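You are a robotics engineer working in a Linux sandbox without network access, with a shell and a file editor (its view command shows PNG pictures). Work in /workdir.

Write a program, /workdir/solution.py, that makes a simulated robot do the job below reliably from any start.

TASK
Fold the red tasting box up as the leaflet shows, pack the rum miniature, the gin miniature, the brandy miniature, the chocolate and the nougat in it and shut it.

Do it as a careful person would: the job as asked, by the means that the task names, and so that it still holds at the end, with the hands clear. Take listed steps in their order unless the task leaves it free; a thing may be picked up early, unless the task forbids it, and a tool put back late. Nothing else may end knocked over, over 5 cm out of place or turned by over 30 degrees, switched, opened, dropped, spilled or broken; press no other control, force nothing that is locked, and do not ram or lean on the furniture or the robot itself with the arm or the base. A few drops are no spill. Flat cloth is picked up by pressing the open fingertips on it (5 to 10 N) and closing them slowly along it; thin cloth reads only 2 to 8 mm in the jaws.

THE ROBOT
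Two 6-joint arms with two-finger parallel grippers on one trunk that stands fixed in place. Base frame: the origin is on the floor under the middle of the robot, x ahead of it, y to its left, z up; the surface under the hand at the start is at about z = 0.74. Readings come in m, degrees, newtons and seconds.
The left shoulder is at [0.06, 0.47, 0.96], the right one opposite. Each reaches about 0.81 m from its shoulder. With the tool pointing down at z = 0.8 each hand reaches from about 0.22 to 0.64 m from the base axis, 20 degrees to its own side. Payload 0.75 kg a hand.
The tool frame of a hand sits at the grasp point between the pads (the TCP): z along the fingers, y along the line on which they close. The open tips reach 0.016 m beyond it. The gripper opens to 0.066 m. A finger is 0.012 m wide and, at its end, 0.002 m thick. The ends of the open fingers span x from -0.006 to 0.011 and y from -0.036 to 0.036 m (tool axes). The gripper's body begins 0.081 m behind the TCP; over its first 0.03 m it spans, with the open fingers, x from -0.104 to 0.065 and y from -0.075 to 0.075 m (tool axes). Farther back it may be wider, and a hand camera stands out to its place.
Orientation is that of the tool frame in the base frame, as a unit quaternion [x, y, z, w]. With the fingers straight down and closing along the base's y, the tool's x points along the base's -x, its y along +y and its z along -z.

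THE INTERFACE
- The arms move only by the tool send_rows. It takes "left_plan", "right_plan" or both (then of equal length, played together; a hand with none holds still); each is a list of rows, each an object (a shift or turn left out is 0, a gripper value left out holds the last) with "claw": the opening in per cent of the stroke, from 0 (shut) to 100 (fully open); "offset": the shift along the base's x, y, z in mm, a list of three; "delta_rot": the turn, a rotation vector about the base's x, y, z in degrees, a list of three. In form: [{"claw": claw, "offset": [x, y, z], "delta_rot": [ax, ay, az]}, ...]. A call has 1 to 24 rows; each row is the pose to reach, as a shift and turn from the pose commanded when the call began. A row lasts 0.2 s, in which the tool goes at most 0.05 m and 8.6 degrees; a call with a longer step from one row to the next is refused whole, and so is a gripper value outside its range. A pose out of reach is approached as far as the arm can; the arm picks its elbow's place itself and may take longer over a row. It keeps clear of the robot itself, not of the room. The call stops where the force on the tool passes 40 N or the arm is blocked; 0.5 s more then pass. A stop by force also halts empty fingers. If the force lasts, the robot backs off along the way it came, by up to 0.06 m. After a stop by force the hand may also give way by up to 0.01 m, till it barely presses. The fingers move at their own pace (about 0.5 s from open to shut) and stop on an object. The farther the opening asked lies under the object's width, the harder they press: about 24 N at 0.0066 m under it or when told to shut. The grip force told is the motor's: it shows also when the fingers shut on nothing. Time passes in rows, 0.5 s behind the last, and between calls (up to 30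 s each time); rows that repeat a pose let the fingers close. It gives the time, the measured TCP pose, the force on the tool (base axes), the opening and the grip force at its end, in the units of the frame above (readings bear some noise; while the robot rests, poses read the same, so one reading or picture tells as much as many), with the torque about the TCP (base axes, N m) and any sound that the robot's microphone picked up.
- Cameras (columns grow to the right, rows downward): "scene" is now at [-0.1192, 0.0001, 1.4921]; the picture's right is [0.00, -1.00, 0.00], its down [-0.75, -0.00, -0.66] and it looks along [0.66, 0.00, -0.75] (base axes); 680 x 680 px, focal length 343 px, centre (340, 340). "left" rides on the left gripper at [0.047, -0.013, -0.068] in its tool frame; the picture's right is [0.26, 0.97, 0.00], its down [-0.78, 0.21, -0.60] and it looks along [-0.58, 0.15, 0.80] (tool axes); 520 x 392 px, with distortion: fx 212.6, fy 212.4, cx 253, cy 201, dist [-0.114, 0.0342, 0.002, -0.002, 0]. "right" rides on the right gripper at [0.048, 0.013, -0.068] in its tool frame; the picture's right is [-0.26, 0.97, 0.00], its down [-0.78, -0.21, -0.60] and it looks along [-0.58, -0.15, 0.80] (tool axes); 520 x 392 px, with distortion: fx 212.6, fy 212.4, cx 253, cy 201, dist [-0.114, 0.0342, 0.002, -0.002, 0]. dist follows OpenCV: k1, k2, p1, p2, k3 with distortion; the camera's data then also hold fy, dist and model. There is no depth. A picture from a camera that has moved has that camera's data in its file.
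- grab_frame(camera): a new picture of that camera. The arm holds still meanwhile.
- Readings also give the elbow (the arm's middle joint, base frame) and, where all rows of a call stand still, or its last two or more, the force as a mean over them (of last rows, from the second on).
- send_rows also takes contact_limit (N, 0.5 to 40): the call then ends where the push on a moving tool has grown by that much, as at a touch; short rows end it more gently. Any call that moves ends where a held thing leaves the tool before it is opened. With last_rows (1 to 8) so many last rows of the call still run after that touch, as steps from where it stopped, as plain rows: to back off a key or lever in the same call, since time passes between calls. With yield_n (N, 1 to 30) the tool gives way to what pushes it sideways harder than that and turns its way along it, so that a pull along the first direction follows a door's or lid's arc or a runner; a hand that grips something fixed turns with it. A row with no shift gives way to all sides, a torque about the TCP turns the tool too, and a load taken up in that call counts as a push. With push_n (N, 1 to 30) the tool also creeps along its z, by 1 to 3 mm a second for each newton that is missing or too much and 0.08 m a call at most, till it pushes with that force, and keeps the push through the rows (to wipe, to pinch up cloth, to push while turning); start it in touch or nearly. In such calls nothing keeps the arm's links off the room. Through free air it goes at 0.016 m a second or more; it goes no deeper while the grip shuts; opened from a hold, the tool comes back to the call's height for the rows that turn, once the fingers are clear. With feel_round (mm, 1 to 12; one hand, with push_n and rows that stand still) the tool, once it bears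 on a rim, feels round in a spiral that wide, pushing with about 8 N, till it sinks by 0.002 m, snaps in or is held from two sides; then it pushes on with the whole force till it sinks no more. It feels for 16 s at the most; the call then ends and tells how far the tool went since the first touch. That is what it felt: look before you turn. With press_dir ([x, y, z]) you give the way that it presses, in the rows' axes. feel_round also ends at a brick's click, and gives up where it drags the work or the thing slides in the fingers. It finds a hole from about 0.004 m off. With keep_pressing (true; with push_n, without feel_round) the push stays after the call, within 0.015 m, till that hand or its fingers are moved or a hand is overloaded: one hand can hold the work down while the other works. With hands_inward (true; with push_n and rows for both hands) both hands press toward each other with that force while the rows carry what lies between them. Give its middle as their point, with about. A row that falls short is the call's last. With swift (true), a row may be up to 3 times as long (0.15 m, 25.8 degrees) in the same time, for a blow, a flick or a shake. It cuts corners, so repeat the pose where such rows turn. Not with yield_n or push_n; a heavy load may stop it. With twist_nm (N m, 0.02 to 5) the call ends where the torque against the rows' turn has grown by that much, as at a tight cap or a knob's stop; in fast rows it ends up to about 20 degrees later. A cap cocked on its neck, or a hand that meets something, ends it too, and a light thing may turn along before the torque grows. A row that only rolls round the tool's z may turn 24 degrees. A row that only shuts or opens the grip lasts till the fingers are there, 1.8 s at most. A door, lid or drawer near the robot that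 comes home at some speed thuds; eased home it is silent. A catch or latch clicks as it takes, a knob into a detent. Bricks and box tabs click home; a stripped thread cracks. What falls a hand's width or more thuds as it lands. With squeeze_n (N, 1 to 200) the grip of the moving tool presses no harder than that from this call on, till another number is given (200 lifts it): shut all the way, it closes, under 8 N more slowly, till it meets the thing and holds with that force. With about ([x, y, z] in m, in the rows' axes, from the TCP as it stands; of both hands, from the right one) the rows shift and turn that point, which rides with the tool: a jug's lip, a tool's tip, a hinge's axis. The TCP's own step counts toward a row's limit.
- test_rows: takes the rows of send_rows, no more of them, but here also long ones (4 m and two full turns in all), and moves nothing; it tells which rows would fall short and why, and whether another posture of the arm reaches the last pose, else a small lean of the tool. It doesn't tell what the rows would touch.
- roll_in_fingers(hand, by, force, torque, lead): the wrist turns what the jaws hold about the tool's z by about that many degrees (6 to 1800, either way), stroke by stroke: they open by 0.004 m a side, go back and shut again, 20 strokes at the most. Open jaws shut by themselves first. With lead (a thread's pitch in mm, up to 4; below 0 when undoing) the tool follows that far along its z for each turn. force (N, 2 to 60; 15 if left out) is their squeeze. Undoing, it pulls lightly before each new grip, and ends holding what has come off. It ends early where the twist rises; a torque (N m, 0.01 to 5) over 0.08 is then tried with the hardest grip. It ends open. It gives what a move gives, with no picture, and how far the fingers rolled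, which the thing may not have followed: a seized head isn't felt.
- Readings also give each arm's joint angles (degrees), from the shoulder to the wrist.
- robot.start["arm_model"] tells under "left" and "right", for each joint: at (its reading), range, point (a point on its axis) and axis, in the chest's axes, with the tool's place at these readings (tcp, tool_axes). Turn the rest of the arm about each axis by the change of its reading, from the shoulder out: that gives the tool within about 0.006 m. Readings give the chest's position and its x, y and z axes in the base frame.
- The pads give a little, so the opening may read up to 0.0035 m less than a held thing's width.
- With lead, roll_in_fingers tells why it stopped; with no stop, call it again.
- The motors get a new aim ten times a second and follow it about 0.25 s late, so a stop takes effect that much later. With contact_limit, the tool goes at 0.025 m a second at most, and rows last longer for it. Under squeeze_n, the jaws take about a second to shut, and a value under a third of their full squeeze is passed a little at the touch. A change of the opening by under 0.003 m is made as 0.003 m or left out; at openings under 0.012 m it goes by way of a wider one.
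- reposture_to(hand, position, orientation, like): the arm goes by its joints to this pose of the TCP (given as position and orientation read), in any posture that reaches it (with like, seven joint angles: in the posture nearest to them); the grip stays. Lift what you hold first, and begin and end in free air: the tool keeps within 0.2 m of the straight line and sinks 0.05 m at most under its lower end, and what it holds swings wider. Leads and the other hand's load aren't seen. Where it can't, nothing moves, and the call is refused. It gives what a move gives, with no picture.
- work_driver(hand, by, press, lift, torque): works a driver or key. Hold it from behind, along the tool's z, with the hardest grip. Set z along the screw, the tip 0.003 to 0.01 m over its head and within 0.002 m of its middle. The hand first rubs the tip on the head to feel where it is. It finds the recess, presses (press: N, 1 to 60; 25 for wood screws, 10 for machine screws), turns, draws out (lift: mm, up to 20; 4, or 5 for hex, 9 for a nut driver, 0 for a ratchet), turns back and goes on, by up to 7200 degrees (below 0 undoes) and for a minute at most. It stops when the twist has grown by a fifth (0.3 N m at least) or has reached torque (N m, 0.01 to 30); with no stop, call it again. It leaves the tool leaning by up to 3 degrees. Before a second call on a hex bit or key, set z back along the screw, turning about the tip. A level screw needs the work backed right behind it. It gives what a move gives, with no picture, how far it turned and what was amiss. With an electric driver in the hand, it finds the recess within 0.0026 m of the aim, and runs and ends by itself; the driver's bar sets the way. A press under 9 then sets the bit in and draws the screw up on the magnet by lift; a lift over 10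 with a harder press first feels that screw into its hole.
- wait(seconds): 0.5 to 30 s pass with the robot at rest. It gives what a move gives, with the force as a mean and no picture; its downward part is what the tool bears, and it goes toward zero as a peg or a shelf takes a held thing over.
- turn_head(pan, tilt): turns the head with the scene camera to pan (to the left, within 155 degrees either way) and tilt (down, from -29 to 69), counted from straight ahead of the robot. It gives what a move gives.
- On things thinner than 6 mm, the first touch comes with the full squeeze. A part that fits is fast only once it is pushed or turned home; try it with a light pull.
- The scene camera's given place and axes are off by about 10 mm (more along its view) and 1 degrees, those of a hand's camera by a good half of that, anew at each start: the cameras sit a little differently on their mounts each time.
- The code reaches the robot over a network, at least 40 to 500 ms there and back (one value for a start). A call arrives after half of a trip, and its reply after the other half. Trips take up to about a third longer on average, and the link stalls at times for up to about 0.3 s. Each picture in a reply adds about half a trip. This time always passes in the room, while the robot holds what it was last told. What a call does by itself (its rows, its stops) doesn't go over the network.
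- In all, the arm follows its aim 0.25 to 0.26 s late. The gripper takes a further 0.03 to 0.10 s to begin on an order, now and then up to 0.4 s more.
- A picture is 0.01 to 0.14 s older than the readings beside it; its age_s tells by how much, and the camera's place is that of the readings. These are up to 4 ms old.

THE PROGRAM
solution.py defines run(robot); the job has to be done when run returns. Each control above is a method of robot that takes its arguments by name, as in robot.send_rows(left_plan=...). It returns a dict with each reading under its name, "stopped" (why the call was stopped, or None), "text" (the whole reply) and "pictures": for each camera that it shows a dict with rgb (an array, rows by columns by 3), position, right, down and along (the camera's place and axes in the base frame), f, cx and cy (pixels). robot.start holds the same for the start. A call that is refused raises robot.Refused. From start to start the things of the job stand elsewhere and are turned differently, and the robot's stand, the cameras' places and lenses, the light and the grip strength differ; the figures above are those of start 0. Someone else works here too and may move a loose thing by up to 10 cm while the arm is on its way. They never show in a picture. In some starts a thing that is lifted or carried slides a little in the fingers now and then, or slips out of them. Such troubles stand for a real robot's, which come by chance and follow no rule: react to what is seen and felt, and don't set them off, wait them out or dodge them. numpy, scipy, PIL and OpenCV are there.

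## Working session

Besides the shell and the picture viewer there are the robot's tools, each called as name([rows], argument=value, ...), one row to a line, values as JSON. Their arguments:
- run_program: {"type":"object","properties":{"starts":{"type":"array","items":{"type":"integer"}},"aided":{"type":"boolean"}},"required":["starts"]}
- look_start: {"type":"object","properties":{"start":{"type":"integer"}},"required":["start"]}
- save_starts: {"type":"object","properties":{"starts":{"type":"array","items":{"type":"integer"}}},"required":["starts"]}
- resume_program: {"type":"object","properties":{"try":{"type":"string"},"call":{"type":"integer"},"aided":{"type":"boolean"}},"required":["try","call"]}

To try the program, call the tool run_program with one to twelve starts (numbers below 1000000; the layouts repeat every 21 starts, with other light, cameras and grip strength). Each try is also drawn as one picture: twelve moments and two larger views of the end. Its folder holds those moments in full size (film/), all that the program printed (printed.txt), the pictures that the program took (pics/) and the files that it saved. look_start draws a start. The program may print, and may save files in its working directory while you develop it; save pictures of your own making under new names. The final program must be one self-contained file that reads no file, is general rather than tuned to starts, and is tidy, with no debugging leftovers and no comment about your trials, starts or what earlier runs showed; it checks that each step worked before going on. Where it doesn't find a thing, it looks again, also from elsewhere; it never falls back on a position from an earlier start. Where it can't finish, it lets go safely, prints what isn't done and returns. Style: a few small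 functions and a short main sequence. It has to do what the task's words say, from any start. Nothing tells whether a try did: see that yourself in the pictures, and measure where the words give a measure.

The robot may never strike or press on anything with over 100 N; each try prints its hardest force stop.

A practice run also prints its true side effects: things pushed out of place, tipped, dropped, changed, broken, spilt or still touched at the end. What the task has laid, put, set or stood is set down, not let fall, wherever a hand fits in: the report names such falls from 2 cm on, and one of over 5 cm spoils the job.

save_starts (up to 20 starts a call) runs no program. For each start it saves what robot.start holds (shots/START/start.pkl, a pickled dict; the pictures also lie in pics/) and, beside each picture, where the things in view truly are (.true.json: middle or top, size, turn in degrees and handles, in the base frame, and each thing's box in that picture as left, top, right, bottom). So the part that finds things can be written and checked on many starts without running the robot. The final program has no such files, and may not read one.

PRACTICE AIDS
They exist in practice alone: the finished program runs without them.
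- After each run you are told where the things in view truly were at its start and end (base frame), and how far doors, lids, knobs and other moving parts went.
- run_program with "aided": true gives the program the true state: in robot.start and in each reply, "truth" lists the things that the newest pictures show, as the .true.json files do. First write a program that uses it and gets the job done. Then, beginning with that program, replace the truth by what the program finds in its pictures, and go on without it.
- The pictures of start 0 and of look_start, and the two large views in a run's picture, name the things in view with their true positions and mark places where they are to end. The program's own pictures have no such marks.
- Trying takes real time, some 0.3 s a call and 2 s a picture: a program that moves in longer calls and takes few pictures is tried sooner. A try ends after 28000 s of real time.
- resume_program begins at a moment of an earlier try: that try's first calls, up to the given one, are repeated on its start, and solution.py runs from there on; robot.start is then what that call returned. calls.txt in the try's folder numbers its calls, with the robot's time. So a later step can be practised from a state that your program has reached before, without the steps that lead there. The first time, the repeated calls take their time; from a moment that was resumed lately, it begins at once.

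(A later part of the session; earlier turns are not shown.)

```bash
        return min(gaps[0] - 72, gaps[1] - 45, 0) - 0.02 * place[0] - 0.1 * abs(place[1])

    place = max((np.array([x, y * np.sign(spot[1]), 90, 0]) for x in range(325, 576, 10) for y in (425, 445)), key=merit)
    return [place, place + [0, 0, 180, 0]]


def clear_table(rig):
    """Puts the items that lie where the box is to be folded to the sides of the table."""
    survey(rig, ITEMS)
    for _ in range(12):
        loose = [name for name, spot in rig.spots.items() if not out_of_the_way(spot)]
        if not loose:
            clear_view(rig)
            return rig.follow()
        name = max(loose, key=lambda name: abs(rig.spots[name][1]))
        carry(rig, name, parking_spots(rig, name), (0, -14, 14), (28, 28), 20)
    raise Failed("the items can't be moved out of the way")


def pack(rig):
    survey(rig, ITEMS)
    for name in IN_BOX:
        turns = (0,) if ITEMS[name].solids is BOTTLE else (0, 180)
        for tries in range(5):
            goals = [spot_in_box(rig, name) + [0, 0, angle, 0] for angle in turns]
            if any(near(rig.spots[name], goal, 14, 15) for goal in goals):
                break
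            if tries == 4:
                raise Failed(f"the {name} won't go into the box")
            carry(rig, name, goals, (0,), (64, 192 * sind(rig.angle("back")) + 48), 60)
    clear_view(rig, height=230)
    rig.follow()


# ------------------------------------------------------------------------------------------------ shutting
def on_lid(back, lid, lean, r, opening=OPEN, roll=30, off=1.5, push=3, inward=0):
    """One fingertip on the lid's outside; the other hangs beside the lid's near edge, over the wing there."""
    point, _, outward = lid_point(back, lid, r, off, -52)
    across, ahead = X * cosd(roll) + outward * sind(roll), leaning(-Y, lean)
    return tip_aim(point, frame(ahead - X * (ahead @ across) / across[0], y=across), opening, 1, inward * X - push * outward)


def on_far_wing(lid, x, push=0.0):
    return tip_aim(lid_point(90, lid, 105, -27, x)[0], frame(leaning(Y, 50), x=Y), force=-push * X)


def on_corner(lid, flap, r=20, gap=0.0, down=0.0, inward=0.0, tilt=None, opening=None):
    """One fingertip on the lid and the other on the flap, r from the crease between them."""
    edge, along, outward = lid_point(90, lid, 144.3, 0, 30)
    hang, ahead = along * cosd(flap) - outward * sind(flap), outward * cosd(flap) + along * sind(flap)
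    top, low = edge - 22 * along + (1.5 + gap) * outward, edge + r * hang + (1.5 + gap) * ahead
    across = unit(top - low) if tilt is None else Y * cosd(tilt) + UP * sind(tilt)
    return tip_aim(top, frame(np.cross(across, X), x=-X), opening or np.linalg.norm(top - low), 1, inward * Y - down * outward)


def behind_back(gap=0.0, push=0.0):
    return tip_aim(np.array([30, 83 + gap, 36]), frame(leaning(-Y, 25), x=-Y), 50, force=-push * Y)


def swing_lid_over(rig):
    """The right hand holds the box by the middle bottle while the left pushes the lid up and over."""
    back = rig.angle("back")
    hold_down(rig.right, (0, -25, BOARD + 20), frame(leaning(Y, 40), x=Y), 0, 10)
    lean = min(72, 110 - back)
    behind = on_lid(back, 0, lean, 150, roll=0, off=45, push=0)
    rig.left.travel(shifted(behind, [0, 30, 70]), 230)
    rig.left.go(behind)
    rig.left.settle(on_lid(back, 0, lean, 92, roll=0, off=12, push=0), 2)
    rig.left.work(*[on_lid(*pose, roll=0) for pose in ((back + 6, 0, lean, 94), (max(60, back + 9), 3, 64, 100), (75, 6, 52, 107),
                                                       (88, 10, 38, 113), (90, 22, 22, 116))], on_lid(90, 24, 10, 115), step=12)
    here = rig.right.here()
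    rig.right.work(shifted(here, 4 * UP), shifted(here, [0, -40, 50]), shifted(here, [0, -120, 60]))
    rig.left.work(on_lid(90, 32, 10, 112), step=12)
    rig.expect({"back": 90, "lid": 33, "near wing": 88}, 3)
    rig.follow(slack=40)


def tuck_wings(rig):
    """Both wings are pressed inward together while the lid sinks till they are between the walls."""
    left, right = rig.left, rig.right
    beside = on_far_wing(32, 122)
    right.travel(shifted(beside, -80 * beside.axes[:, 2]))
    right.settle(beside, 2)
    for lid in (32, 40, 48, 56):
        rig.move({left: [on_lid(90, lid, 10, 112, 48, inward=2)] * (4 if lid == 32 else 1), right: [on_far_wing(lid, 99, 2.5)]}, step=6)
    beside = on_far_wing(56, 122)
    rig.move({left: [on_lid(90, 56, 10, 112)] * 3, right: [beside, shifted(beside, -80 * beside.axes[:, 2])]})
    rig.expect({"back": 90, "lid": 56, "near wing": 90, "far wing": 87}, 3)
    rig.follow(slack=40)


def tuck_flap(rig):
    """The right hand takes the lid over, bends the flap in behind the front wall and presses the lid home."""
    left, right = rig.left, rig.right
    ready = on_corner(56, 81, gap=6)
    right.travel(shifted(ready, -60 * ready.axes[:, 2]))
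    right.settle(ready, 2)
    right.work(on_corner(58, 78, down=2), step=4)
    left.work(shifted(left.here(), [0, 30, 40]))
    left.travel(shifted(behind_back(30), 80 * UP))
    left.go(behind_back(20))
    rig.follow(slack=40)
    left.settle(behind_back(4), 2)
    left.work(behind_back())
    right.work(on_corner(64, 81, down=2), step=6)
    rig.move({right: [on_corner(66, 112, down=2, inward=4)] * 4, left: [behind_back(push=4)]}, step=4)
    right.work(*[on_corner(lid, flap, 18, down=3, inward=4) for lid, flap in ((71, 110), (76, 106), (79, 102))], step=4)
    rig.move({right: [on_corner(80, 95, down=4, tilt=15, opening=35), on_corner(80, 95, down=4, tilt=0, opening=45)],
              left: [behind_back()]}, step=4)
    right.work(*[on_corner(lid, 90, down=f, tilt=0, opening=45) for lid, f in ((85, 5), (90, 6), (90, 11))], step=4)
    rig.wait(3)
    left.work(behind_back(30), shifted(behind_back(120), 100 * UP))
    right.let_go(45)


def shut(rig):
    swing_lid_over(rig)
    tuck_wings(rig)
    tuck_flap(rig)
    clear_view(rig, height=150)
    rig.expect({"lid": 90}, 25)
    rig.expect({"flap": 88}, 3)
    rig.follow()
    if rig.angle("lid") < 84:
        raise Failed("the lid won't stay shut")


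# ------------------------------------------------------------------------------------------------ the job
STEPS = (("look the blank over", calibrate), ("make room", clear_table), ("fold the sides up", fold_sides),
         ("fold the ears in", fold_ears), ("roll the front wall over", fold_front),
         ("crease the wings and the flap", crease_wings_and_flap), ("raise the back wall", raise_back),
         ("pack the box", pack), ("shut the box", shut))


def run(robot):
    rig, todo = None, list(STEPS)
    try:
        rig = Rig(robot)
        while todo:
            todo[0][1](rig)
            todo.pop(0)
        print("The box is folded, packed and shut.")
    except (Failed, robot.Refused) as trouble:
        print(f"Stopped: {trouble}. Not done: {', '.join(job for job, _ in todo)}.")
        for arm in rig.arms if rig else ():
            try:
                set_down(arm)
                arm.step_aside(230)
            except (Failed, robot.Refused):
                pass
E
cat > src/dev.py <<'E'


# ================= DEV ONLY
import pickle, sys, glob, os, time, traceback
np.set_printoptions(precision=1, suppress=True, linewidth=220)
TN = {"left side":"near side","right side":"far side","left front ear":"near front ear","right front ear":"far front ear","left back ear":"near back ear","right back ear":"far back ear","front wall":"front","wall top":"rim","inner wall":"inner","back wall":"back","lid":"lid","lid flap":"flap","left lid wing":"near wing","right lid wing":"far wing"}
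SHORT = {n: "".join(w[0] for w in n.split()) if " " in n else n[:2] for n in BOX_STATE[3:]}
class D: n = 0; truth = {}; fresh = set(); log = []; shots = 0; f = None; resume = None; stop_after = None; rig = None; t0 = time.time()
def note(*a):
    if D.f is None: D.f = open("trace.txt", "w")
    print(*a, file=D.f, flush=True)
def absorb(rig, reply):
    if "truth" not in reply: return
    D.fresh = set()
    for t in reply["truth"]:
        n = t["name"].replace("red tasting ", "").replace("box ", ""); n = TN.get(n, n)
        if rig.flip < 0 and n in SHORT: n = n.replace("near", "N").replace("far", "near").replace("N", "far")
        D.truth[n] = t; D.fresh.add(n)
def true_spot(rig, n):
    t = D.truth.get(n)
    if not t: return np.full(4, np.nan)
    yaw = t["yaw"] + (90 if "mini" in n else 0)
    if rig.flip < 0: yaw = 180 - yaw if n == "box" else -yaw
    return np.array([t["centre"][0]*1000, t["centre"][1]*1000*rig.flip, wrapped(yaw), t["centre"][2]*1000 - 740])
def true_angles():
    return " ".join(f"{SHORT[n]}{t['now']:.0f}" for n in SHORT if n in D.fresh for t in [D.truth[n]] if abs(t["now"]) > 0.5)
def callers():
    f, out = sys._getframe(2), []
    while f:
        n = f.f_code.co_name
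        if n not in ("move", "_call", "<genexpr>", "<listcomp>", "run", "_run", "look", "_look", "_follow", "<module>", "<lambda>", "_sight", "go_on") and f.f_globals is globals(): out.append(n)
        f = f.f_back
    return "<".join(out[:3])
_call0 = Rig.call
def _call(self, control, **k):
    reply = _call0(self, control, **k); D.n += 1; absorb(self, reply)
    if control == "grab_frame": return reply
    o, R = lying(*self.box[:3]); s = ""
    for arm in self.arms:
        if arm.name + "_plan" in k or (control == "wait" and np.any(arm.aim.load)):
            h = arm.here(); F = np.array(reply[arm.name + "_wrist_force"]) * [1, self.flip, 1]
            s += f" {'LR'[arm is self.right]}{np.round((h.place + h.axes @ TIP - o) @ R).astype(int)} e{np.round((h.place - arm.aim.place) @ R).astype(int)} F{np.round(F @ R).astype(int)} w{arm.width:.1f} g{arm.grip:.0f}"
    odd = [l[:130] for l in reply["text"].split("\n") if "out of reach" in l or "heard" in l or "stopped in" in l]
    b = true_spot(self, "box")
    note(D.n, callers(), re.sub(r"\[ +", "[", re.sub(" +", " ", s)), "|", true_angles(), f"| {b[0]:.0f} {b[1]:.0f} {b[2]:.0f}", D.truth.get("box", {}).get("tilt") or "", *(["!!"] + odd if odd else []))
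    D.log.append((D.n, callers(), {k_: v for k_, v in reply.items() if k_ != "pictures"}, self.x.copy(), {a.name: (tuple(a.aim), a.sent) for a in self.arms}))
    return reply
Rig.call = _call
_fit0 = Rig.fit
def _fit(self, pic, eye, reaches, arm=None):
    _fit0(self, pic, eye, reaches, arm)
    e = eye(self.x); pts, tan = box_edges(self.box, e); u = project(pic, pts); al = project(pic, pts + 0.1*tan) - u
    nrm = al[:, ::-1] * [-1, 1] / np.linalg.norm(al, axis=1)[:, None]; vis = visible_edges(pic, self.box, e, u, nrm)
    off = np.where(vis, find_edges(redness(pic.rgb, 7 if arm else 3), u, nrm, 4, 18), np.nan); ok = np.abs(off) < 1
    im = np.ascontiguousarray(np.uint8(pic.rgb[:, :, ::-1]))
    if not arm:
        c = np.clip(np.nanmean(u, 0).astype(int), 135, 540); im = cv2.resize(im[c[1]-98:c[1]+98, c[0]-130:c[0]+130], None, fx=2, fy=2, interpolation=cv2.INTER_CUBIC); u = (u - c + [130.5, 98.5])*2 - 0.5
    for a, o, v in zip(u, ok, vis):
        if v and np.isfinite(a[0]) and abs(a).max() < 2000: cv2.circle(im, tuple((a*16).astype(int).tolist()), 10, (0,255,0) if o else (255,128,0), -1, cv2.LINE_AA, 4)
    cv2.imwrite(f"{D.n:04d}_{'LR'[arm is self.right] if arm else 's'}.jpg", im if not arm else im[::-1, ::-1])
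    b = true_spot(self, "box")
    errs = " ".join(f"{SHORT[n]}{self.angle(n):.0f}" + (f"/{D.truth[n]['now']:.0f}" if n in D.fresh else "") for n in SHORT if abs(self.angle(n)) > 1 or n in D.fresh and abs(D.truth[n]["now"]) > 1)
    note(D.n, "FIT", "LR"[arm is self.right] if arm else "s", f"{ok.sum()}/{np.isfinite(off).sum()}", "box", self.box[:3], "err", self.box[:3] - b[:3], errs, self.x[arm.part] if arm else self.x[-6:])
Rig.fit = _fit
_sight0 = sight
def sight(rig, arm, name, spot, slack):
    try: s = _sight0(rig, arm, name, spot, slack)
    except Failed: note(D.n, "SIGHT none", name, spot, "true", true_spot(rig, name)); raise
    note(D.n, "SIGHT", name, s, "moved", s[:3] - spot[:3], "err", (s - true_spot(rig, name))[:3], f"score {D.score:.2f} tilt", D.truth.get(name, {}).get("tilt"))
    return s
_mi = match_item
def match_item(*a):
    r = _mi(*a); D.score = r[1]; return r
_survey0 = survey
def survey(rig, names):
    _survey0(rig, names)
    note(D.n, "SURVEY", *[f"{n[:4]} {rig.spots[n][:3]} err {(rig.spots[n] - true_spot(rig, n))[:2]}" for n in names])
_Fi = Failed.__init__
def _fi(self, *a):
    _Fi(self, *a)
    if "too short" not in str(a) or "room" not in callers(): note(D.n, "FAILED", callers(), *a)
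Failed.__init__ = _fi
def checkpoint(rig, k):
    arms = [{n: tuple(v) if n == "aim" else v for n, v in a.__dict__.items() if n != "rig"} for a in rig.arms]
    pickle.dump(({n: v for n, v in rig.__dict__.items() if n not in ("robot", "arms", "left", "right")}, arms, D.n, D.truth), open(f"ck{k}.pkl", "wb"))
def restore(robot, path):
    d, arms, D.n, D.truth = pickle.load(open(path, "rb")); rig = Rig.__new__(Rig); rig.__dict__.update(d); rig.robot = robot; rig.arms = []
    for a in arms:
        arm = Arm.__new__(Arm); arm.__dict__.update(a); arm.rig = rig; arm.aim = Aim(*arm.aim); rig.arms.append(arm)
    rig.left, rig.right = rig.arms[::rig.flip]
    return rig
def _run(robot):
    k0, marks = 0, []
    if D.resume:
        here = np.array(robot.start["left_position"] + robot.start["right_position"]); k0 = D.resume[1]
        def gap(p):
            d, arms = pickle.load(open(p, "rb"))[:2]
            return np.abs(np.concatenate([(a["told"][0]*[1, d["flip"], 1] + [0, 0, 740])/1000 for a in arms]) - here).sum()
        rig = restore(robot, min([p for r in D.resume[0] for p in glob.glob(f"/workdir/runs/{r:03d}_*/ck{k0}.pkl")], key=gap))
    else: rig = Rig(robot)
    absorb(rig, robot.start)
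    try:
        for k, (job, step) in list(enumerate(STEPS))[k0:]:
            checkpoint(rig, k); note("=====", k, job, "call", D.n, "flip", rig.flip); marks.append(f"{k}@{D.n}")
            if D.stop_after is not None and k > D.stop_after: break
            step(rig)
        else: print("DONE")
    except (Failed, robot.Refused) as e: print("FAILED", job, D.n, str(e)[:110]); note("ENDED", e)
    except Exception: print(traceback.format_exc()[-600:])
    print(*marks, true_angles(), f"real {time.time() - D.t0:.0f}s")
    pickle.dump(D.log, open("log.pkl", "wb"))
run = _run
E
cat > mk <<'E'
#!/bin/sh
# ./mk [python lines appended] builds the dev version; ./mk final builds the clean one
cd /workdir
cat src/a_base.py src/b_see.py src/c_rig.py src/d_fold.py src/e_pack.py > solution.py
if [ "$1" != final ]; then cat src/dev.py >> solution.py; for l in "$@"; do echo "$l" >> solution.py; done; fi
python3 -m py_compile solution.py
E
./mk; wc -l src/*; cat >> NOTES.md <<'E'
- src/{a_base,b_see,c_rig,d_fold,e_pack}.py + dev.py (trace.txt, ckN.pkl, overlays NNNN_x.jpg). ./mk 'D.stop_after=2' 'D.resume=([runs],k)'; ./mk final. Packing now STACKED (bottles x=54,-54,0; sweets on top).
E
```

```text
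  210 src/a_base.py
  231 src/b_see.py
  308 src/c_rig.py
  300 src/d_fold.py
  112 src/dev.py
  280 src/e_pack.py
 1441 total
```

```bash
cd /workdir && ls && cat mk && wc -l src/*.py && cat src/a_base.py
```

```text
__pycache__
cal.pkl
crops.py
dev.py
dry.py
dry2.py
err19.pkl
ffit.py
fold.py
kin.py
lay.py
lib.py
m1.py
mk
old
pics
rig.py
runs
sheet.py
shots
solution.py
src
start0
t1.py
t2.py
t3.py
tfit.py
tmpl.py
v
vis.py
#!/bin/sh
# ./mk [python lines appended] builds the dev version; ./mk final builds the clean one
cd /workdir
cat src/a_base.py src/b_see.py src/c_rig.py src/d_fold.py src/e_pack.py > solution.py
if [ "$1" != final ]; then cat src/dev.py >> solution.py; for l in "$@"; do echo "$l" >> solution.py; done; fi
python3 -m py_compile solution.py
  210 src/a_base.py
  231 src/b_see.py
  308 src/c_rig.py
  300 src/d_fold.py
  112 src/dev.py
  280 src/e_pack.py
 1441 total
"""Folds the red tasting box, packs it and shuts it.

Lengths are in mm, angles in degrees and forces in N; heights count from the table top. The work is laid out for a lid
that lies to the robot's left. Where it lies to the right, readings, pictures and moves pass through a mirror."""
import re
from collections import namedtuple

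import cv2
import numpy as np
from scipy.ndimage import map_coordinates
from scipy.spatial.transform import Rotation

X, Y, UP = np.eye(3)
TABLE_HEIGHT = 740.0


class Failed(Exception):
    """A step can't be finished."""


class Halted(Failed):
    """The robot cut a move short."""


# ------------------------------------------------------------------------------------------------ geometry
def sind(angle):
    return np.sin(np.radians(angle))


def cosd(angle):
    return np.cos(np.radians(angle))


def unit(vector):
    return np.asarray(vector, float) / np.linalg.norm(vector)


def turn(vector):
    """The rotation matrix of a rotation vector."""
    return cv2.Rodrigues(np.radians(vector))[0]


def rotvec(matrix):
    return np.degrees(Rotation.from_matrix(matrix).as_rotvec())


def wrapped(angle):
    return (angle + 180) % 360 - 180


def frame(z, x=None, y=None):
    """Axes with the given z, and x or y as near to the given direction as can be."""
    z = unit(z)
    y = unit(np.cross(z, x) if y is None else y - z * (y @ z))
    return np.column_stack([np.cross(y, z), y, z])


def leaning(toward, angle):
    """Straight down, tipped by angle toward a level direction."""
    return unit(toward) * sind(angle) - UP * cosd(angle)


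def lying(x, y, yaw, z=0.0):
    """The pose (origin, axes) of a thing that lies level."""
    return np.array([x, y, z], float), turn(UP * yaw)


def nudged(pose, error):
    return pose[0] + error[:3], Rotation.from_rotvec(np.radians(error[3:])).as_matrix() @ pose[1]


# ------------------------------------------------------------------------------------------------ the arms' build
LIMITS = np.array([[-175, 175], [-104, 70], [25, 178], [-175, 175], [-105, 126], [-175, 175]], float)
LINKS = np.array([[0, 0, 0], [59.5, 0, 300], [0, 0, 200], [0, 0, 100], [0, 0, 100], [0, 0, 100]])
WRIST_UP = np.array([0, 0, 0, 0, 9999, 0])
OPEN = 66.0
TIP = np.array([4.2, 0, 16])


def shoulder(side):
    return np.array([60, 470 * side, 960 - TABLE_HEIGHT])


def joints(side, place, axes, near=WRIST_UP):
    """Joint angles for a tool pose, in the wrist posture nearest to near; None if the arm is too short."""
    wrist = place - 200 * axes[:, 2] - shoulder(side)
    upper, fore, skew = np.hypot(59.5, 300), 300, np.arctan2(59.5, 300)
    c = (wrist @ wrist - upper ** 2 - fore ** 2) / (2 * upper * fore)
    if abs(c) > 1:
        return None
    bend = np.arccos(c)
    lift = np.arctan2(np.hypot(*wrist[:2]), wrist[2]) - np.arctan2(fore * np.sin(bend), upper + fore * c) - skew
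    pan, lift, elbow = np.degrees([np.arctan2(wrist[1], wrist[0]), lift, bend + skew])
    rest = (turn(UP * pan) @ turn(Y * (lift + elbow))).T @ axes
    postures = np.degrees([[-side * np.arctan2(s * rest[1, 2], s * rest[0, 2]), s * np.arccos(np.clip(rest[2, 2], -1, 1)),
                            -side * np.arctan2(s * rest[2, 1], -s * rest[2, 0])] for s in (1, -1)])
    return np.r_[-side * pan, lift, elbow, min(postures, key=lambda v: np.square(v - near[3:]).sum())]


def chain(side, q):
    """A point on each joint's axis, those axes, and the tool's pose, for joint angles q."""
    place, axes, points, hinges = shoulder(side), np.eye(3), [], []
    for angle, hinge, link in zip(q, (-side * UP, Y, Y, -side * UP, Y, -side * UP), LINKS):
        points.append(place)
        hinges.append(axes @ hinge)
        axes = axes @ turn(hinge * angle)
        place = place + axes @ link
    return np.array(points), np.array(hinges), (place, axes)


def wind_up(side, q, load):
    """Degrees by which the soft joints' aims must lead for the tool to exert load = [force, torque about the TCP]."""
    points, hinges, (place, _) = chain(side, q)
    return ((np.cross(place - points, load[:3]) + load[3:]) * hinges).sum(1) * [0.45, 0.25, 0.22, 0.8, 0.36, 1.5] / 1000


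def droop(side, q):
    """Degrees by which each joint sinks under the arm's own weight."""
    points, hinges, (place, axes) = chain(side, q)
    masses = ((1, 0.3 * points[1] + 0.7 * points[2], 0.8), (2, points[3], 0.85), (4, place - 110 * axes[:, 2], 0.85))
    torque = sum((np.cross(at - points, -9.8 * kg * UP) * hinges).sum(1) * (np.arange(6) <= k) for k, at, kg in masses)
    return torque * [0, 0.135, 0.16, 0.6, 0.2, 0] / 1000


# ------------------------------------------------------------------------------------------------ the things' shapes
BOARD = 3.0
Panel = namedtuple("Panel", "parent crease away outline")


def both_halves(half):
    return half + [(-x, y) for x, y in half[::-1]]


def blank_panels():
    """The flat blank: the origin is the bottom's middle and y runs toward the lid. Outlines go anticlockwise."""
    panels = {
        "bottom": (None, (0, 0), (0, 1), both_halves([(101.5, -76.5), (101.5, 76.5)])),
        "front": ("bottom", (0, -76.5), (0, -1), both_halves([(102.6, -124), (102.6, -76.5)])),
        "rim": ("front", (0, -124), (0, -1), both_halves([(98.5, -131), (99, -124)])),
        "inner": ("rim", (0, -131), (0, -1), both_halves(
            [(38.3, -177.1), (40.3, -180), (71.4, -180), (73.4, -177.1), (95.8, -177.1), (98.5, -131)])),
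        "back": ("bottom", (0, 76.5), (0, 1), both_halves([(101, 76.5), (101, 124)])),
        "lid": ("back", (0, 124), (0, 1), both_halves([(97.3, 124), (97.3, 268.3)])),
        "flap": ("lid", (0, 268.3), (0, 1), both_halves([(92.2, 268.3), (80.3, 307.7)])),
    }
    for s, tag in ((-1, "near "), (1, "far ")):
        for name, parent, crease, away, outline in (
            ("side", "bottom", (101.5, 0), (1, 0), [(101.5, -73.5), (149.3, -73.5), (149.3, 73.5), (101.5, 73.5)]),
            ("front ear", tag + "side", (126, -73.5), (0, -1),
             [(104.8, -132.9), (137.4, -132.9), (147.4, -112.6), (147.4, -73.5), (104.8, -73.5)]),
            ("back ear", tag + "side", (126, 73.5), (0, 1),
             [(104.8, 73.5), (147.4, 73.5), (147.4, 109.1), (137.4, 129.1), (104.8, 129.1)]),
            ("wing", "lid", (97.3, 200), (1, 0), [(97.3, 131.2), (107.6, 134.4), (118.4, 143.8), (127.7, 157.3),
                                                  (136.8, 175.3), (136.8, 245.9), (97.3, 261.4)]),
        ):
            panels[tag + name] = (parent, (s * crease[0], crease[1]), (s * away[0], away[1]),
                                  [(s * x, y) for x, y in outline[::s]])
    return {name: Panel(parent, np.array([*crease, 0.0]), np.array([*away, 0.0]), np.pad(outline, ((0, 0), (0, 1))))
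            for name, (parent, crease, away, outline) in panels.items()}


PANELS = blank_panels()
BOX_STATE = ["x", "y", "yaw"] + list(PANELS)[1:]


def panel_poses(box):
    """For a state of the box, each panel's pose, which carries points of the flat blank into the room."""
    poses = {"bottom": lying(*box[:3], BOARD / 2)}
    for name, angle in zip(BOX_STATE[3:], box[3:]):
        parent, crease, away, _ = PANELS[name]
        origin, axes = poses[parent]
        fold = turn([angle * away[1], -angle * away[0], 0])
        poses[name] = origin + axes @ (crease - fold @ crease), axes @ fold
    return poses


def within(outline, points):
    """Which points lie within a flat outline's convex hull."""
    hull = cv2.convexHull(np.float32(outline[:, :2]))[:, 0]
    sides, to = np.roll(hull, -1, 0) - hull, points[:, None, :2] - hull
    return (sides[:, 0] * to[..., 1] >= sides[:, 1] * to[..., 0]).all(1)


def rim_samples(outline):
    """Points along an outline, the direction it runs in at each, and whether it is a cut edge there."""
    points, runs = [], []
    for a, b in zip(outline, np.roll(outline, -1, 0)):
        n = int(np.linalg.norm(b - a) / 4)
        points += [a + (b - a) * (i + 0.5) / n for i in range(n)]
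        runs += [unit(b - a)] * n
    beyond = points + np.cross(runs, UP)
    return np.array(points), np.array(runs), ~np.any([within(p.outline, beyond) for p in PANELS.values()], axis=0)


RIMS = {name: rim_samples(panel.outline) for name, panel in PANELS.items()}


def prism(half, low, high):
    """The corners of an upright prism that is symmetric about the x axis."""
    return np.array([(x, s * y, z) for x, y in half for s in (1, -1) for z in (low, high)], float)


Item = namedtuple("Item", "width solids colours")
BOTTLE = [prism([(-46.5, 20.5), (15, 20.5), (28, 8)], 1, 19), prism([(-37.5, 16), (6.5, 16)], 20, 20),
          prism([(29, 7), (46.5, 7)], 5, 15)]
CARTON = [prism([(-42.5, 18), (42.5, 18)], 0, 19)]
ITEMS = {"rum miniature": Item(42, BOTTLE, ("amber", "white", "gold")),
         "gin miniature": Item(42, BOTTLE, ("blue", "white", "gold")),
         "brandy miniature": Item(42, BOTTLE, ("green", "white", "gold")),
         "chocolate": Item(36, CARTON, ("black",)), "nougat": Item(36, CARTON, ("cream",))}
```

```bash
cd /workdir && cat src/b_see.py
```

```text
# ------------------------------------------------------------------------------------------------ seeing
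Picture = namedtuple("Picture", "rgb pose focus centre dist close")


def picture(data, flip):
    """A camera's data in this program's units, mirrored if flip is -1."""
    mirror, (k1, k2, p1, p2) = np.array([1, flip, 1]), data.get("dist", np.zeros(4))[:4]
    rgb = np.float32(data["rgb"][:, ::flip])
    place = 1000 * mirror * data["position"] - TABLE_HEIGHT * UP
    centre = np.array([data["cx"] if flip > 0 else rgb.shape[1] - data["cx"], data["cy"]]) - 0.5
    return Picture(rgb, (place, frame(mirror * data["along"], y=mirror * data["down"])),
                   np.array([data["f"], data.get("fy", data["f"])]), centre, (k1, k2, p1, flip * p2), "dist" in data)


def project(pic, points):
    """Pixels of points given in the camera's frame; NaN outside its cone."""
    x, y = points[:, :2].T / np.where(points[:, 2] > 5, points[:, 2], np.nan)
    k1, k2, p1, p2 = pic.dist
    r2 = x * x + y * y
    gain = np.where(r2 < 4, 1 + k1 * r2 + k2 * r2 * r2, np.nan)
    return np.column_stack([x * gain + 2 * p1 * x * y + p2 * (r2 + 2 * x * x),
                            y * gain + p1 * (r2 + 2 * y * y) + 2 * p2 * x * y]) * pic.focus + pic.centre


def sample(image, pixels, fill=np.nan):
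    at = np.nan_to_num(pixels, nan=-9)
    return map_coordinates(image, [at[..., 1], at[..., 0]], order=1, cval=fill, output=np.float32)


def find_edges(field, at, normal, reach, least):
    """Along each normal, how far off the field falls most steeply (NaN where it doesn't)."""
    steps = np.arange(-reach - 1.5, reach + 1.6, 0.5)
    profile = sample(field, at[:, None] + normal[:, None] * steps[:, None])
    fall, steps = np.nan_to_num(profile[:, :-4] - profile[:, 4:], nan=-999), steps[3:-3]
    before, here, after = fall[:, :-2], fall[:, 1:-1], fall[:, 2:]
    peak = (here >= np.maximum(before, after)) & (np.minimum(before, after) > -999) & (here > least)
    best = np.arange(len(at)), (peak * here * np.exp(-0.5 * (steps / reach) ** 2)).argmax(1)
    fine = 0.25 * (before - after)[best] / np.minimum((before - 2 * here + after)[best], -1e-6)
    return np.where(peak[best], steps[best[1]] + fine, np.nan)


def fit_edges(pic, model, measure, mean, cov, reaches, start=None):
    """Robustly updates an estimate (mean, cov) so that a model's edges lie on those of a picture.

    model(x) gives edge points and tangents in the camera's frame; measure(x, pixels, normals, reach) tells how far
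    along its normal each edge really lies."""
    x, prior = np.array(mean if start is None else start, float), np.linalg.inv(cov)
    probes = np.diag(np.sqrt(np.diag(cov)) * 1e-3)
    for reach in reaches:
        points, tangents = model(x)
        at = project(pic, points)
        along = project(pic, points + 0.1 * tangents) - at
        normal = along[:, ::-1] * [-1, 1] / np.linalg.norm(along, axis=1)[:, None]
        offset = measure(x, at, normal, reach)
        ok = np.isfinite(offset)
        slopes = np.nan_to_num([((project(pic, model(x + e)[0][ok]) - at[ok]) * normal[ok]).sum(1) / e.sum() for e in probes])
        step = np.zeros(len(x))
        for scale in reach * np.array([0.6, 0.4, 0.25, 0.25]):
            weighted = slopes * (1 + ((offset[ok] - step @ slopes) / scale) ** 2) ** -2 / (2 * scale) ** 2
            info = prior + weighted @ slopes.T
            step = np.linalg.solve(info, weighted @ offset[ok] + prior @ (mean - x))
        x = x + step
    return x, np.linalg.inv(info)


def find_mount(pic, nominal, opening):
    """Where a hand's camera really sits in the tool frame, from the outlines of the open fingers."""
    points, tangents = [], []
    for s in (1, -1):
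        for a, b, n in (((15.28, 15.09, -14), (9.11, 2.37, 16), 20), ((9.11, 0, 16), (-0.57, 0, 16.05), 4),
                        ((-0.57, 0, 16.05), (-18.57, 4.95, -34), 25)):
            a, b = ((end + Y * opening / 2) * [1, s, 1] for end in (a, b))
            points += [a + (b - a) * (i + 0.8) / (n + 0.6) for i in range(n)]
            tangents += [s * unit(b - a)] * n
    darkness = -60 * np.log(pic.rgb.max(2) + 30)

    def model(x):
        place, axes = nudged(nominal, x)
        return (points - place) @ axes, tangents @ axes

    error, _ = fit_edges(pic, model, lambda x, at, normal, reach: find_edges(darkness, at, normal, reach, 9), np.zeros(6),
                         np.diag(np.square([4, 4, 6, 0.3, 0.3, 0.3])), (30, 24, 16, 9, 5, 3, 2))
    return nudged(nominal, error)


def redness(rgb, grain):
    """How red each pixel is; NaN on and beside black parts over grain pixels wide, which hide what lies behind."""
    red = rgb @ np.float32([1, -1.5, 0.5])
    black = np.uint8((rgb.max(2) < 85) & (red < 0.25 * rgb[..., 0] + 4))
    kernel = np.ones((grain, grain))
    return np.where(cv2.dilate(cv2.morphologyEx(black, cv2.MORPH_OPEN, kernel), kernel), np.nan, red)


def box_edges(box, eye, face=1):
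    """Points and tangents along the rims of the panels' faces toward a camera (face -1: away), in its frame."""
    points, tangents = [], []
    for name, (origin, axes) in panel_poses(box).items():
        toward = np.sign((eye[0] - origin) @ axes[:, 2])
        points.append((RIMS[name][0] + face * toward * BOARD / 2 * UP) @ axes.T + origin)
        tangents.append(toward * RIMS[name][1] @ axes.T)
    return (np.vstack(points) - eye[0]) @ eye[1], np.vstack(tangents) @ eye[1]


def visible_edges(pic, box, eye, at, normal):
    """Which rim points show as an end of the red: those on the silhouette, and unhidden ones beside a cut face."""
    mask = np.zeros(pic.rgb.shape[:2], np.uint8)
    for rim in np.split(at, np.cumsum([len(r[0]) for r in RIMS.values()])[:-1]):
        rim = rim[np.isfinite(rim[:, 0])]
        if len(rim) > 2:
            cv2.fillPoly(mask, [np.int32(np.round(16 * rim))], 1, shift=4)
    on_outline = sample(cv2.morphologyEx(mask, cv2.MORPH_CLOSE, np.ones((3, 3))), at + 2.5 * normal, 1) < 0.5
    band = ((project(pic, box_edges(box, eye, -1)[0]) - at) * normal).sum(1)
    by_cut = np.concatenate([r[2] for r in RIMS.values()]) & (band > 2.5)
    rays = box_edges(box, eye)[0] @ eye[1].T
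    for name, (origin, axes) in panel_poses(box).items():
        start, local = (eye[0] - origin) @ axes, rays @ axes
        share = -start[2] / (local[:, 2] + 1e-9)
        by_cut &= ~((0 < share) & (share < 0.97) & within(PANELS[name].outline, start + share[:, None] * local))
    return on_outline | by_cut


class Plan:
    """A picture redrawn as if seen from straight above, on the level of the point middle."""

    def __init__(self, pic, middle, half, cell):
        self.eye, self.cell, self.corner = pic.pose[0], cell, middle - half * (X + Y)
        n = 2 * int(half / cell) + 1
        self.points = self.corner + cell * np.moveaxis(np.mgrid[:n, :n, :1], 0, -1)[:, :, 0]
        at = project(pic, (self.points.reshape(-1, 3) - self.eye) @ pic.pose[1]).reshape(n, n, 2)
        self.rgb = np.dstack([sample(pic.rgb[..., k], at, 0) for k in range(3)])

    def draw(self, solids):
        """The cells that convex solids cover, as the camera sees them."""
        mask = np.zeros(self.rgb.shape[:2], np.float32)
        for corners in solids:
            rays = corners - self.eye
            cells = (self.eye + rays * (self.corner[2] - self.eye[2]) / np.minimum(rays[:, 2:], -1) - self.corner) / self.cell
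            cv2.fillConvexPoly(mask, cv2.convexHull(np.int32(16 * cells[:, 1::-1])), 1, shift=4)
        return mask

    def match(self, evidence, stencils, slack):
        """The score, index and shift of the stencil that fits the evidence best within slack of where it is drawn."""
        k = int(slack / self.cell)
        scores = np.array([cv2.matchTemplate(evidence, s[k:-k, k:-k], cv2.TM_CCORR) for s in stencils])
        index, *cell = np.unravel_index(scores.argmax(), scores.shape)
        return scores.max(), index, self.cell * (np.array(cell) - k)

    def red(self):
        """1 where the box's red shows, -1 where it doesn't, 0 where that can't be told."""
        share = redness(self.rgb, 3) / (self.rgb[..., 0] + 1)
        return np.float32(np.nan_to_num(np.clip(8 * (share - 0.4), -1, 1)))


def box_solids(box):
    return [PANELS[name].outline @ axes.T + origin for name, (origin, axes) in panel_poses(box).items()]


def match_box(pic, box, slack, yaws):
    """The box's state with the place and yaw at which it covers the red best, and the share that red bears out."""
    plan = Plan(pic, np.r_[box[:2], 0], 340 + slack, 4)
    states = [np.r_[box[:2], box[2] + yaw, box[3:]] for yaw in yaws]
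    stencils = [plan.draw(box_solids(state)) for state in states]
    score, index, shift = plan.match(plan.red(), stencils, slack)
    return np.r_[box[:2] + shift, states[index][2:]], score / stencils[index].sum()


def match_hinge(pics, box, name, doubt):
    """The angle of a hinge at which the box covers the red in some pictures best."""
    index, angles = BOX_STATE.index(name), np.arange(0, 120, 3)
    origin, axes = panel_poses(box)[name]
    scores = -20 * np.square((angles - box[index]) / doubt)
    for pic in pics:
        plan = Plan(pic, (origin + axes @ PANELS[name].crease) * (X + Y), 200, 2)
        red = plan.red()
        scores += [(plan.draw(box_solids(np.r_[box[:index], a, box[index + 1:]])) * red).sum() for a in angles]
    return angles[scores.argmax()]


# Logarithms of red over green, blue over green, and green, each taken relative to the table's colour.
COLOURS = {"table": (0, 0, -0.15), "red": (0.88, -0.08, -0.75), "amber": (0.6, -0.58, -0.8), "gold": (0.2, -0.6, -0.15),
           "blue": (-0.44, 0.32, -0.4), "green": (-0.33, -0.54, -0.6), "black": (0.08, -0.12, -1.25),
           "white": (0, -0.03, 0.55), "cream": (0.07, -0.2, 0.25)}


def table_colour(pic):
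    rgb = Plan(pic, 430 * X, 400, 6).rgb[45:90].reshape(-1, 3)
    return np.median(rgb[rgb.min(1) > np.maximum(0.72 * rgb.max(1), 70)], axis=0)


def colour_shares(rgb, table, names):
    """How much each pixel belongs to each of the named colours."""
    r, g, b = np.moveaxis(np.log((rgb + 1) / table), 2, 0)
    gaps = np.square((np.dstack([r - g, b - g, g])[:, :, None] - list(COLOURS.values())) / [0.12, 0.12, 0.25]).sum(3)
    weights = np.exp(0.5 * (gaps.min(2, keepdims=True) - gaps))
    shares = weights / weights.sum(2, keepdims=True) * rgb.any(2, keepdims=True)
    return np.float32(shares[..., [list(COLOURS).index(name) for name in names]])


def item_stencil(plan, item, spot):
    """Weights that reward each part's colour within that part, and punish it in a band around it."""
    origin, axes = lying(*spot)
    parts = [plan.draw([solid @ axes.T + origin]) for solid in item.solids]
    bands = [cv2.dilate(part, np.ones((2 * int(7 / plan.cell) + 1,) * 2)) - part for part in parts]
    parts[0] = np.maximum(parts[0] - sum(parts[1:]), 0)
    weights = np.float32([0.6, 0.25, 0.15] if len(parts) > 1 else [1])
    return np.dstack([part / (part.sum() + 1) - band / (band.sum() + 1) for part, band in zip(parts, bands)]) * weights


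def match_item(pic, table, item, spot, slack, yaws, cell, jaws=None):
    """Where near spot = (x, y, yaw, z) an item lies, and how well it shows there (0 to 1).

    With jaws = (pose, opening), black counts only between the fingers."""
    plan = Plan(pic, np.array([*spot[:2], spot[3] + 15]), slack + 75, cell)
    evidence = colour_shares(plan.rgb, table, item.colours)
    if jaws and "black" in item.colours:
        (place, axes), opening = jaws
        evidence[np.abs((plan.points - place) @ axes[:, 1]) > opening / 2] = 0
    stencils = [item_stencil(plan, item, spot + [0, 0, yaw, 0]) for yaw in yaws]
    score, index, shift = plan.match(evidence, stencils, slack)
    return spot + [*shift, yaws[index], 0], score


def search_item(pic, table, item):
    """The best place for an item on the whole table, and how well it shows there."""
    found = []
    for y in (-330, 0, 330):
        spot, _ = match_item(pic, table, item, np.array([450.0, y, 0, 0]), 240, range(0, 360, 15), 3)
        found.append(match_item(pic, table, item, spot, 15, range(0, 360, 5), 1.5))
    return max(found, key=lambda match: match[1])
```

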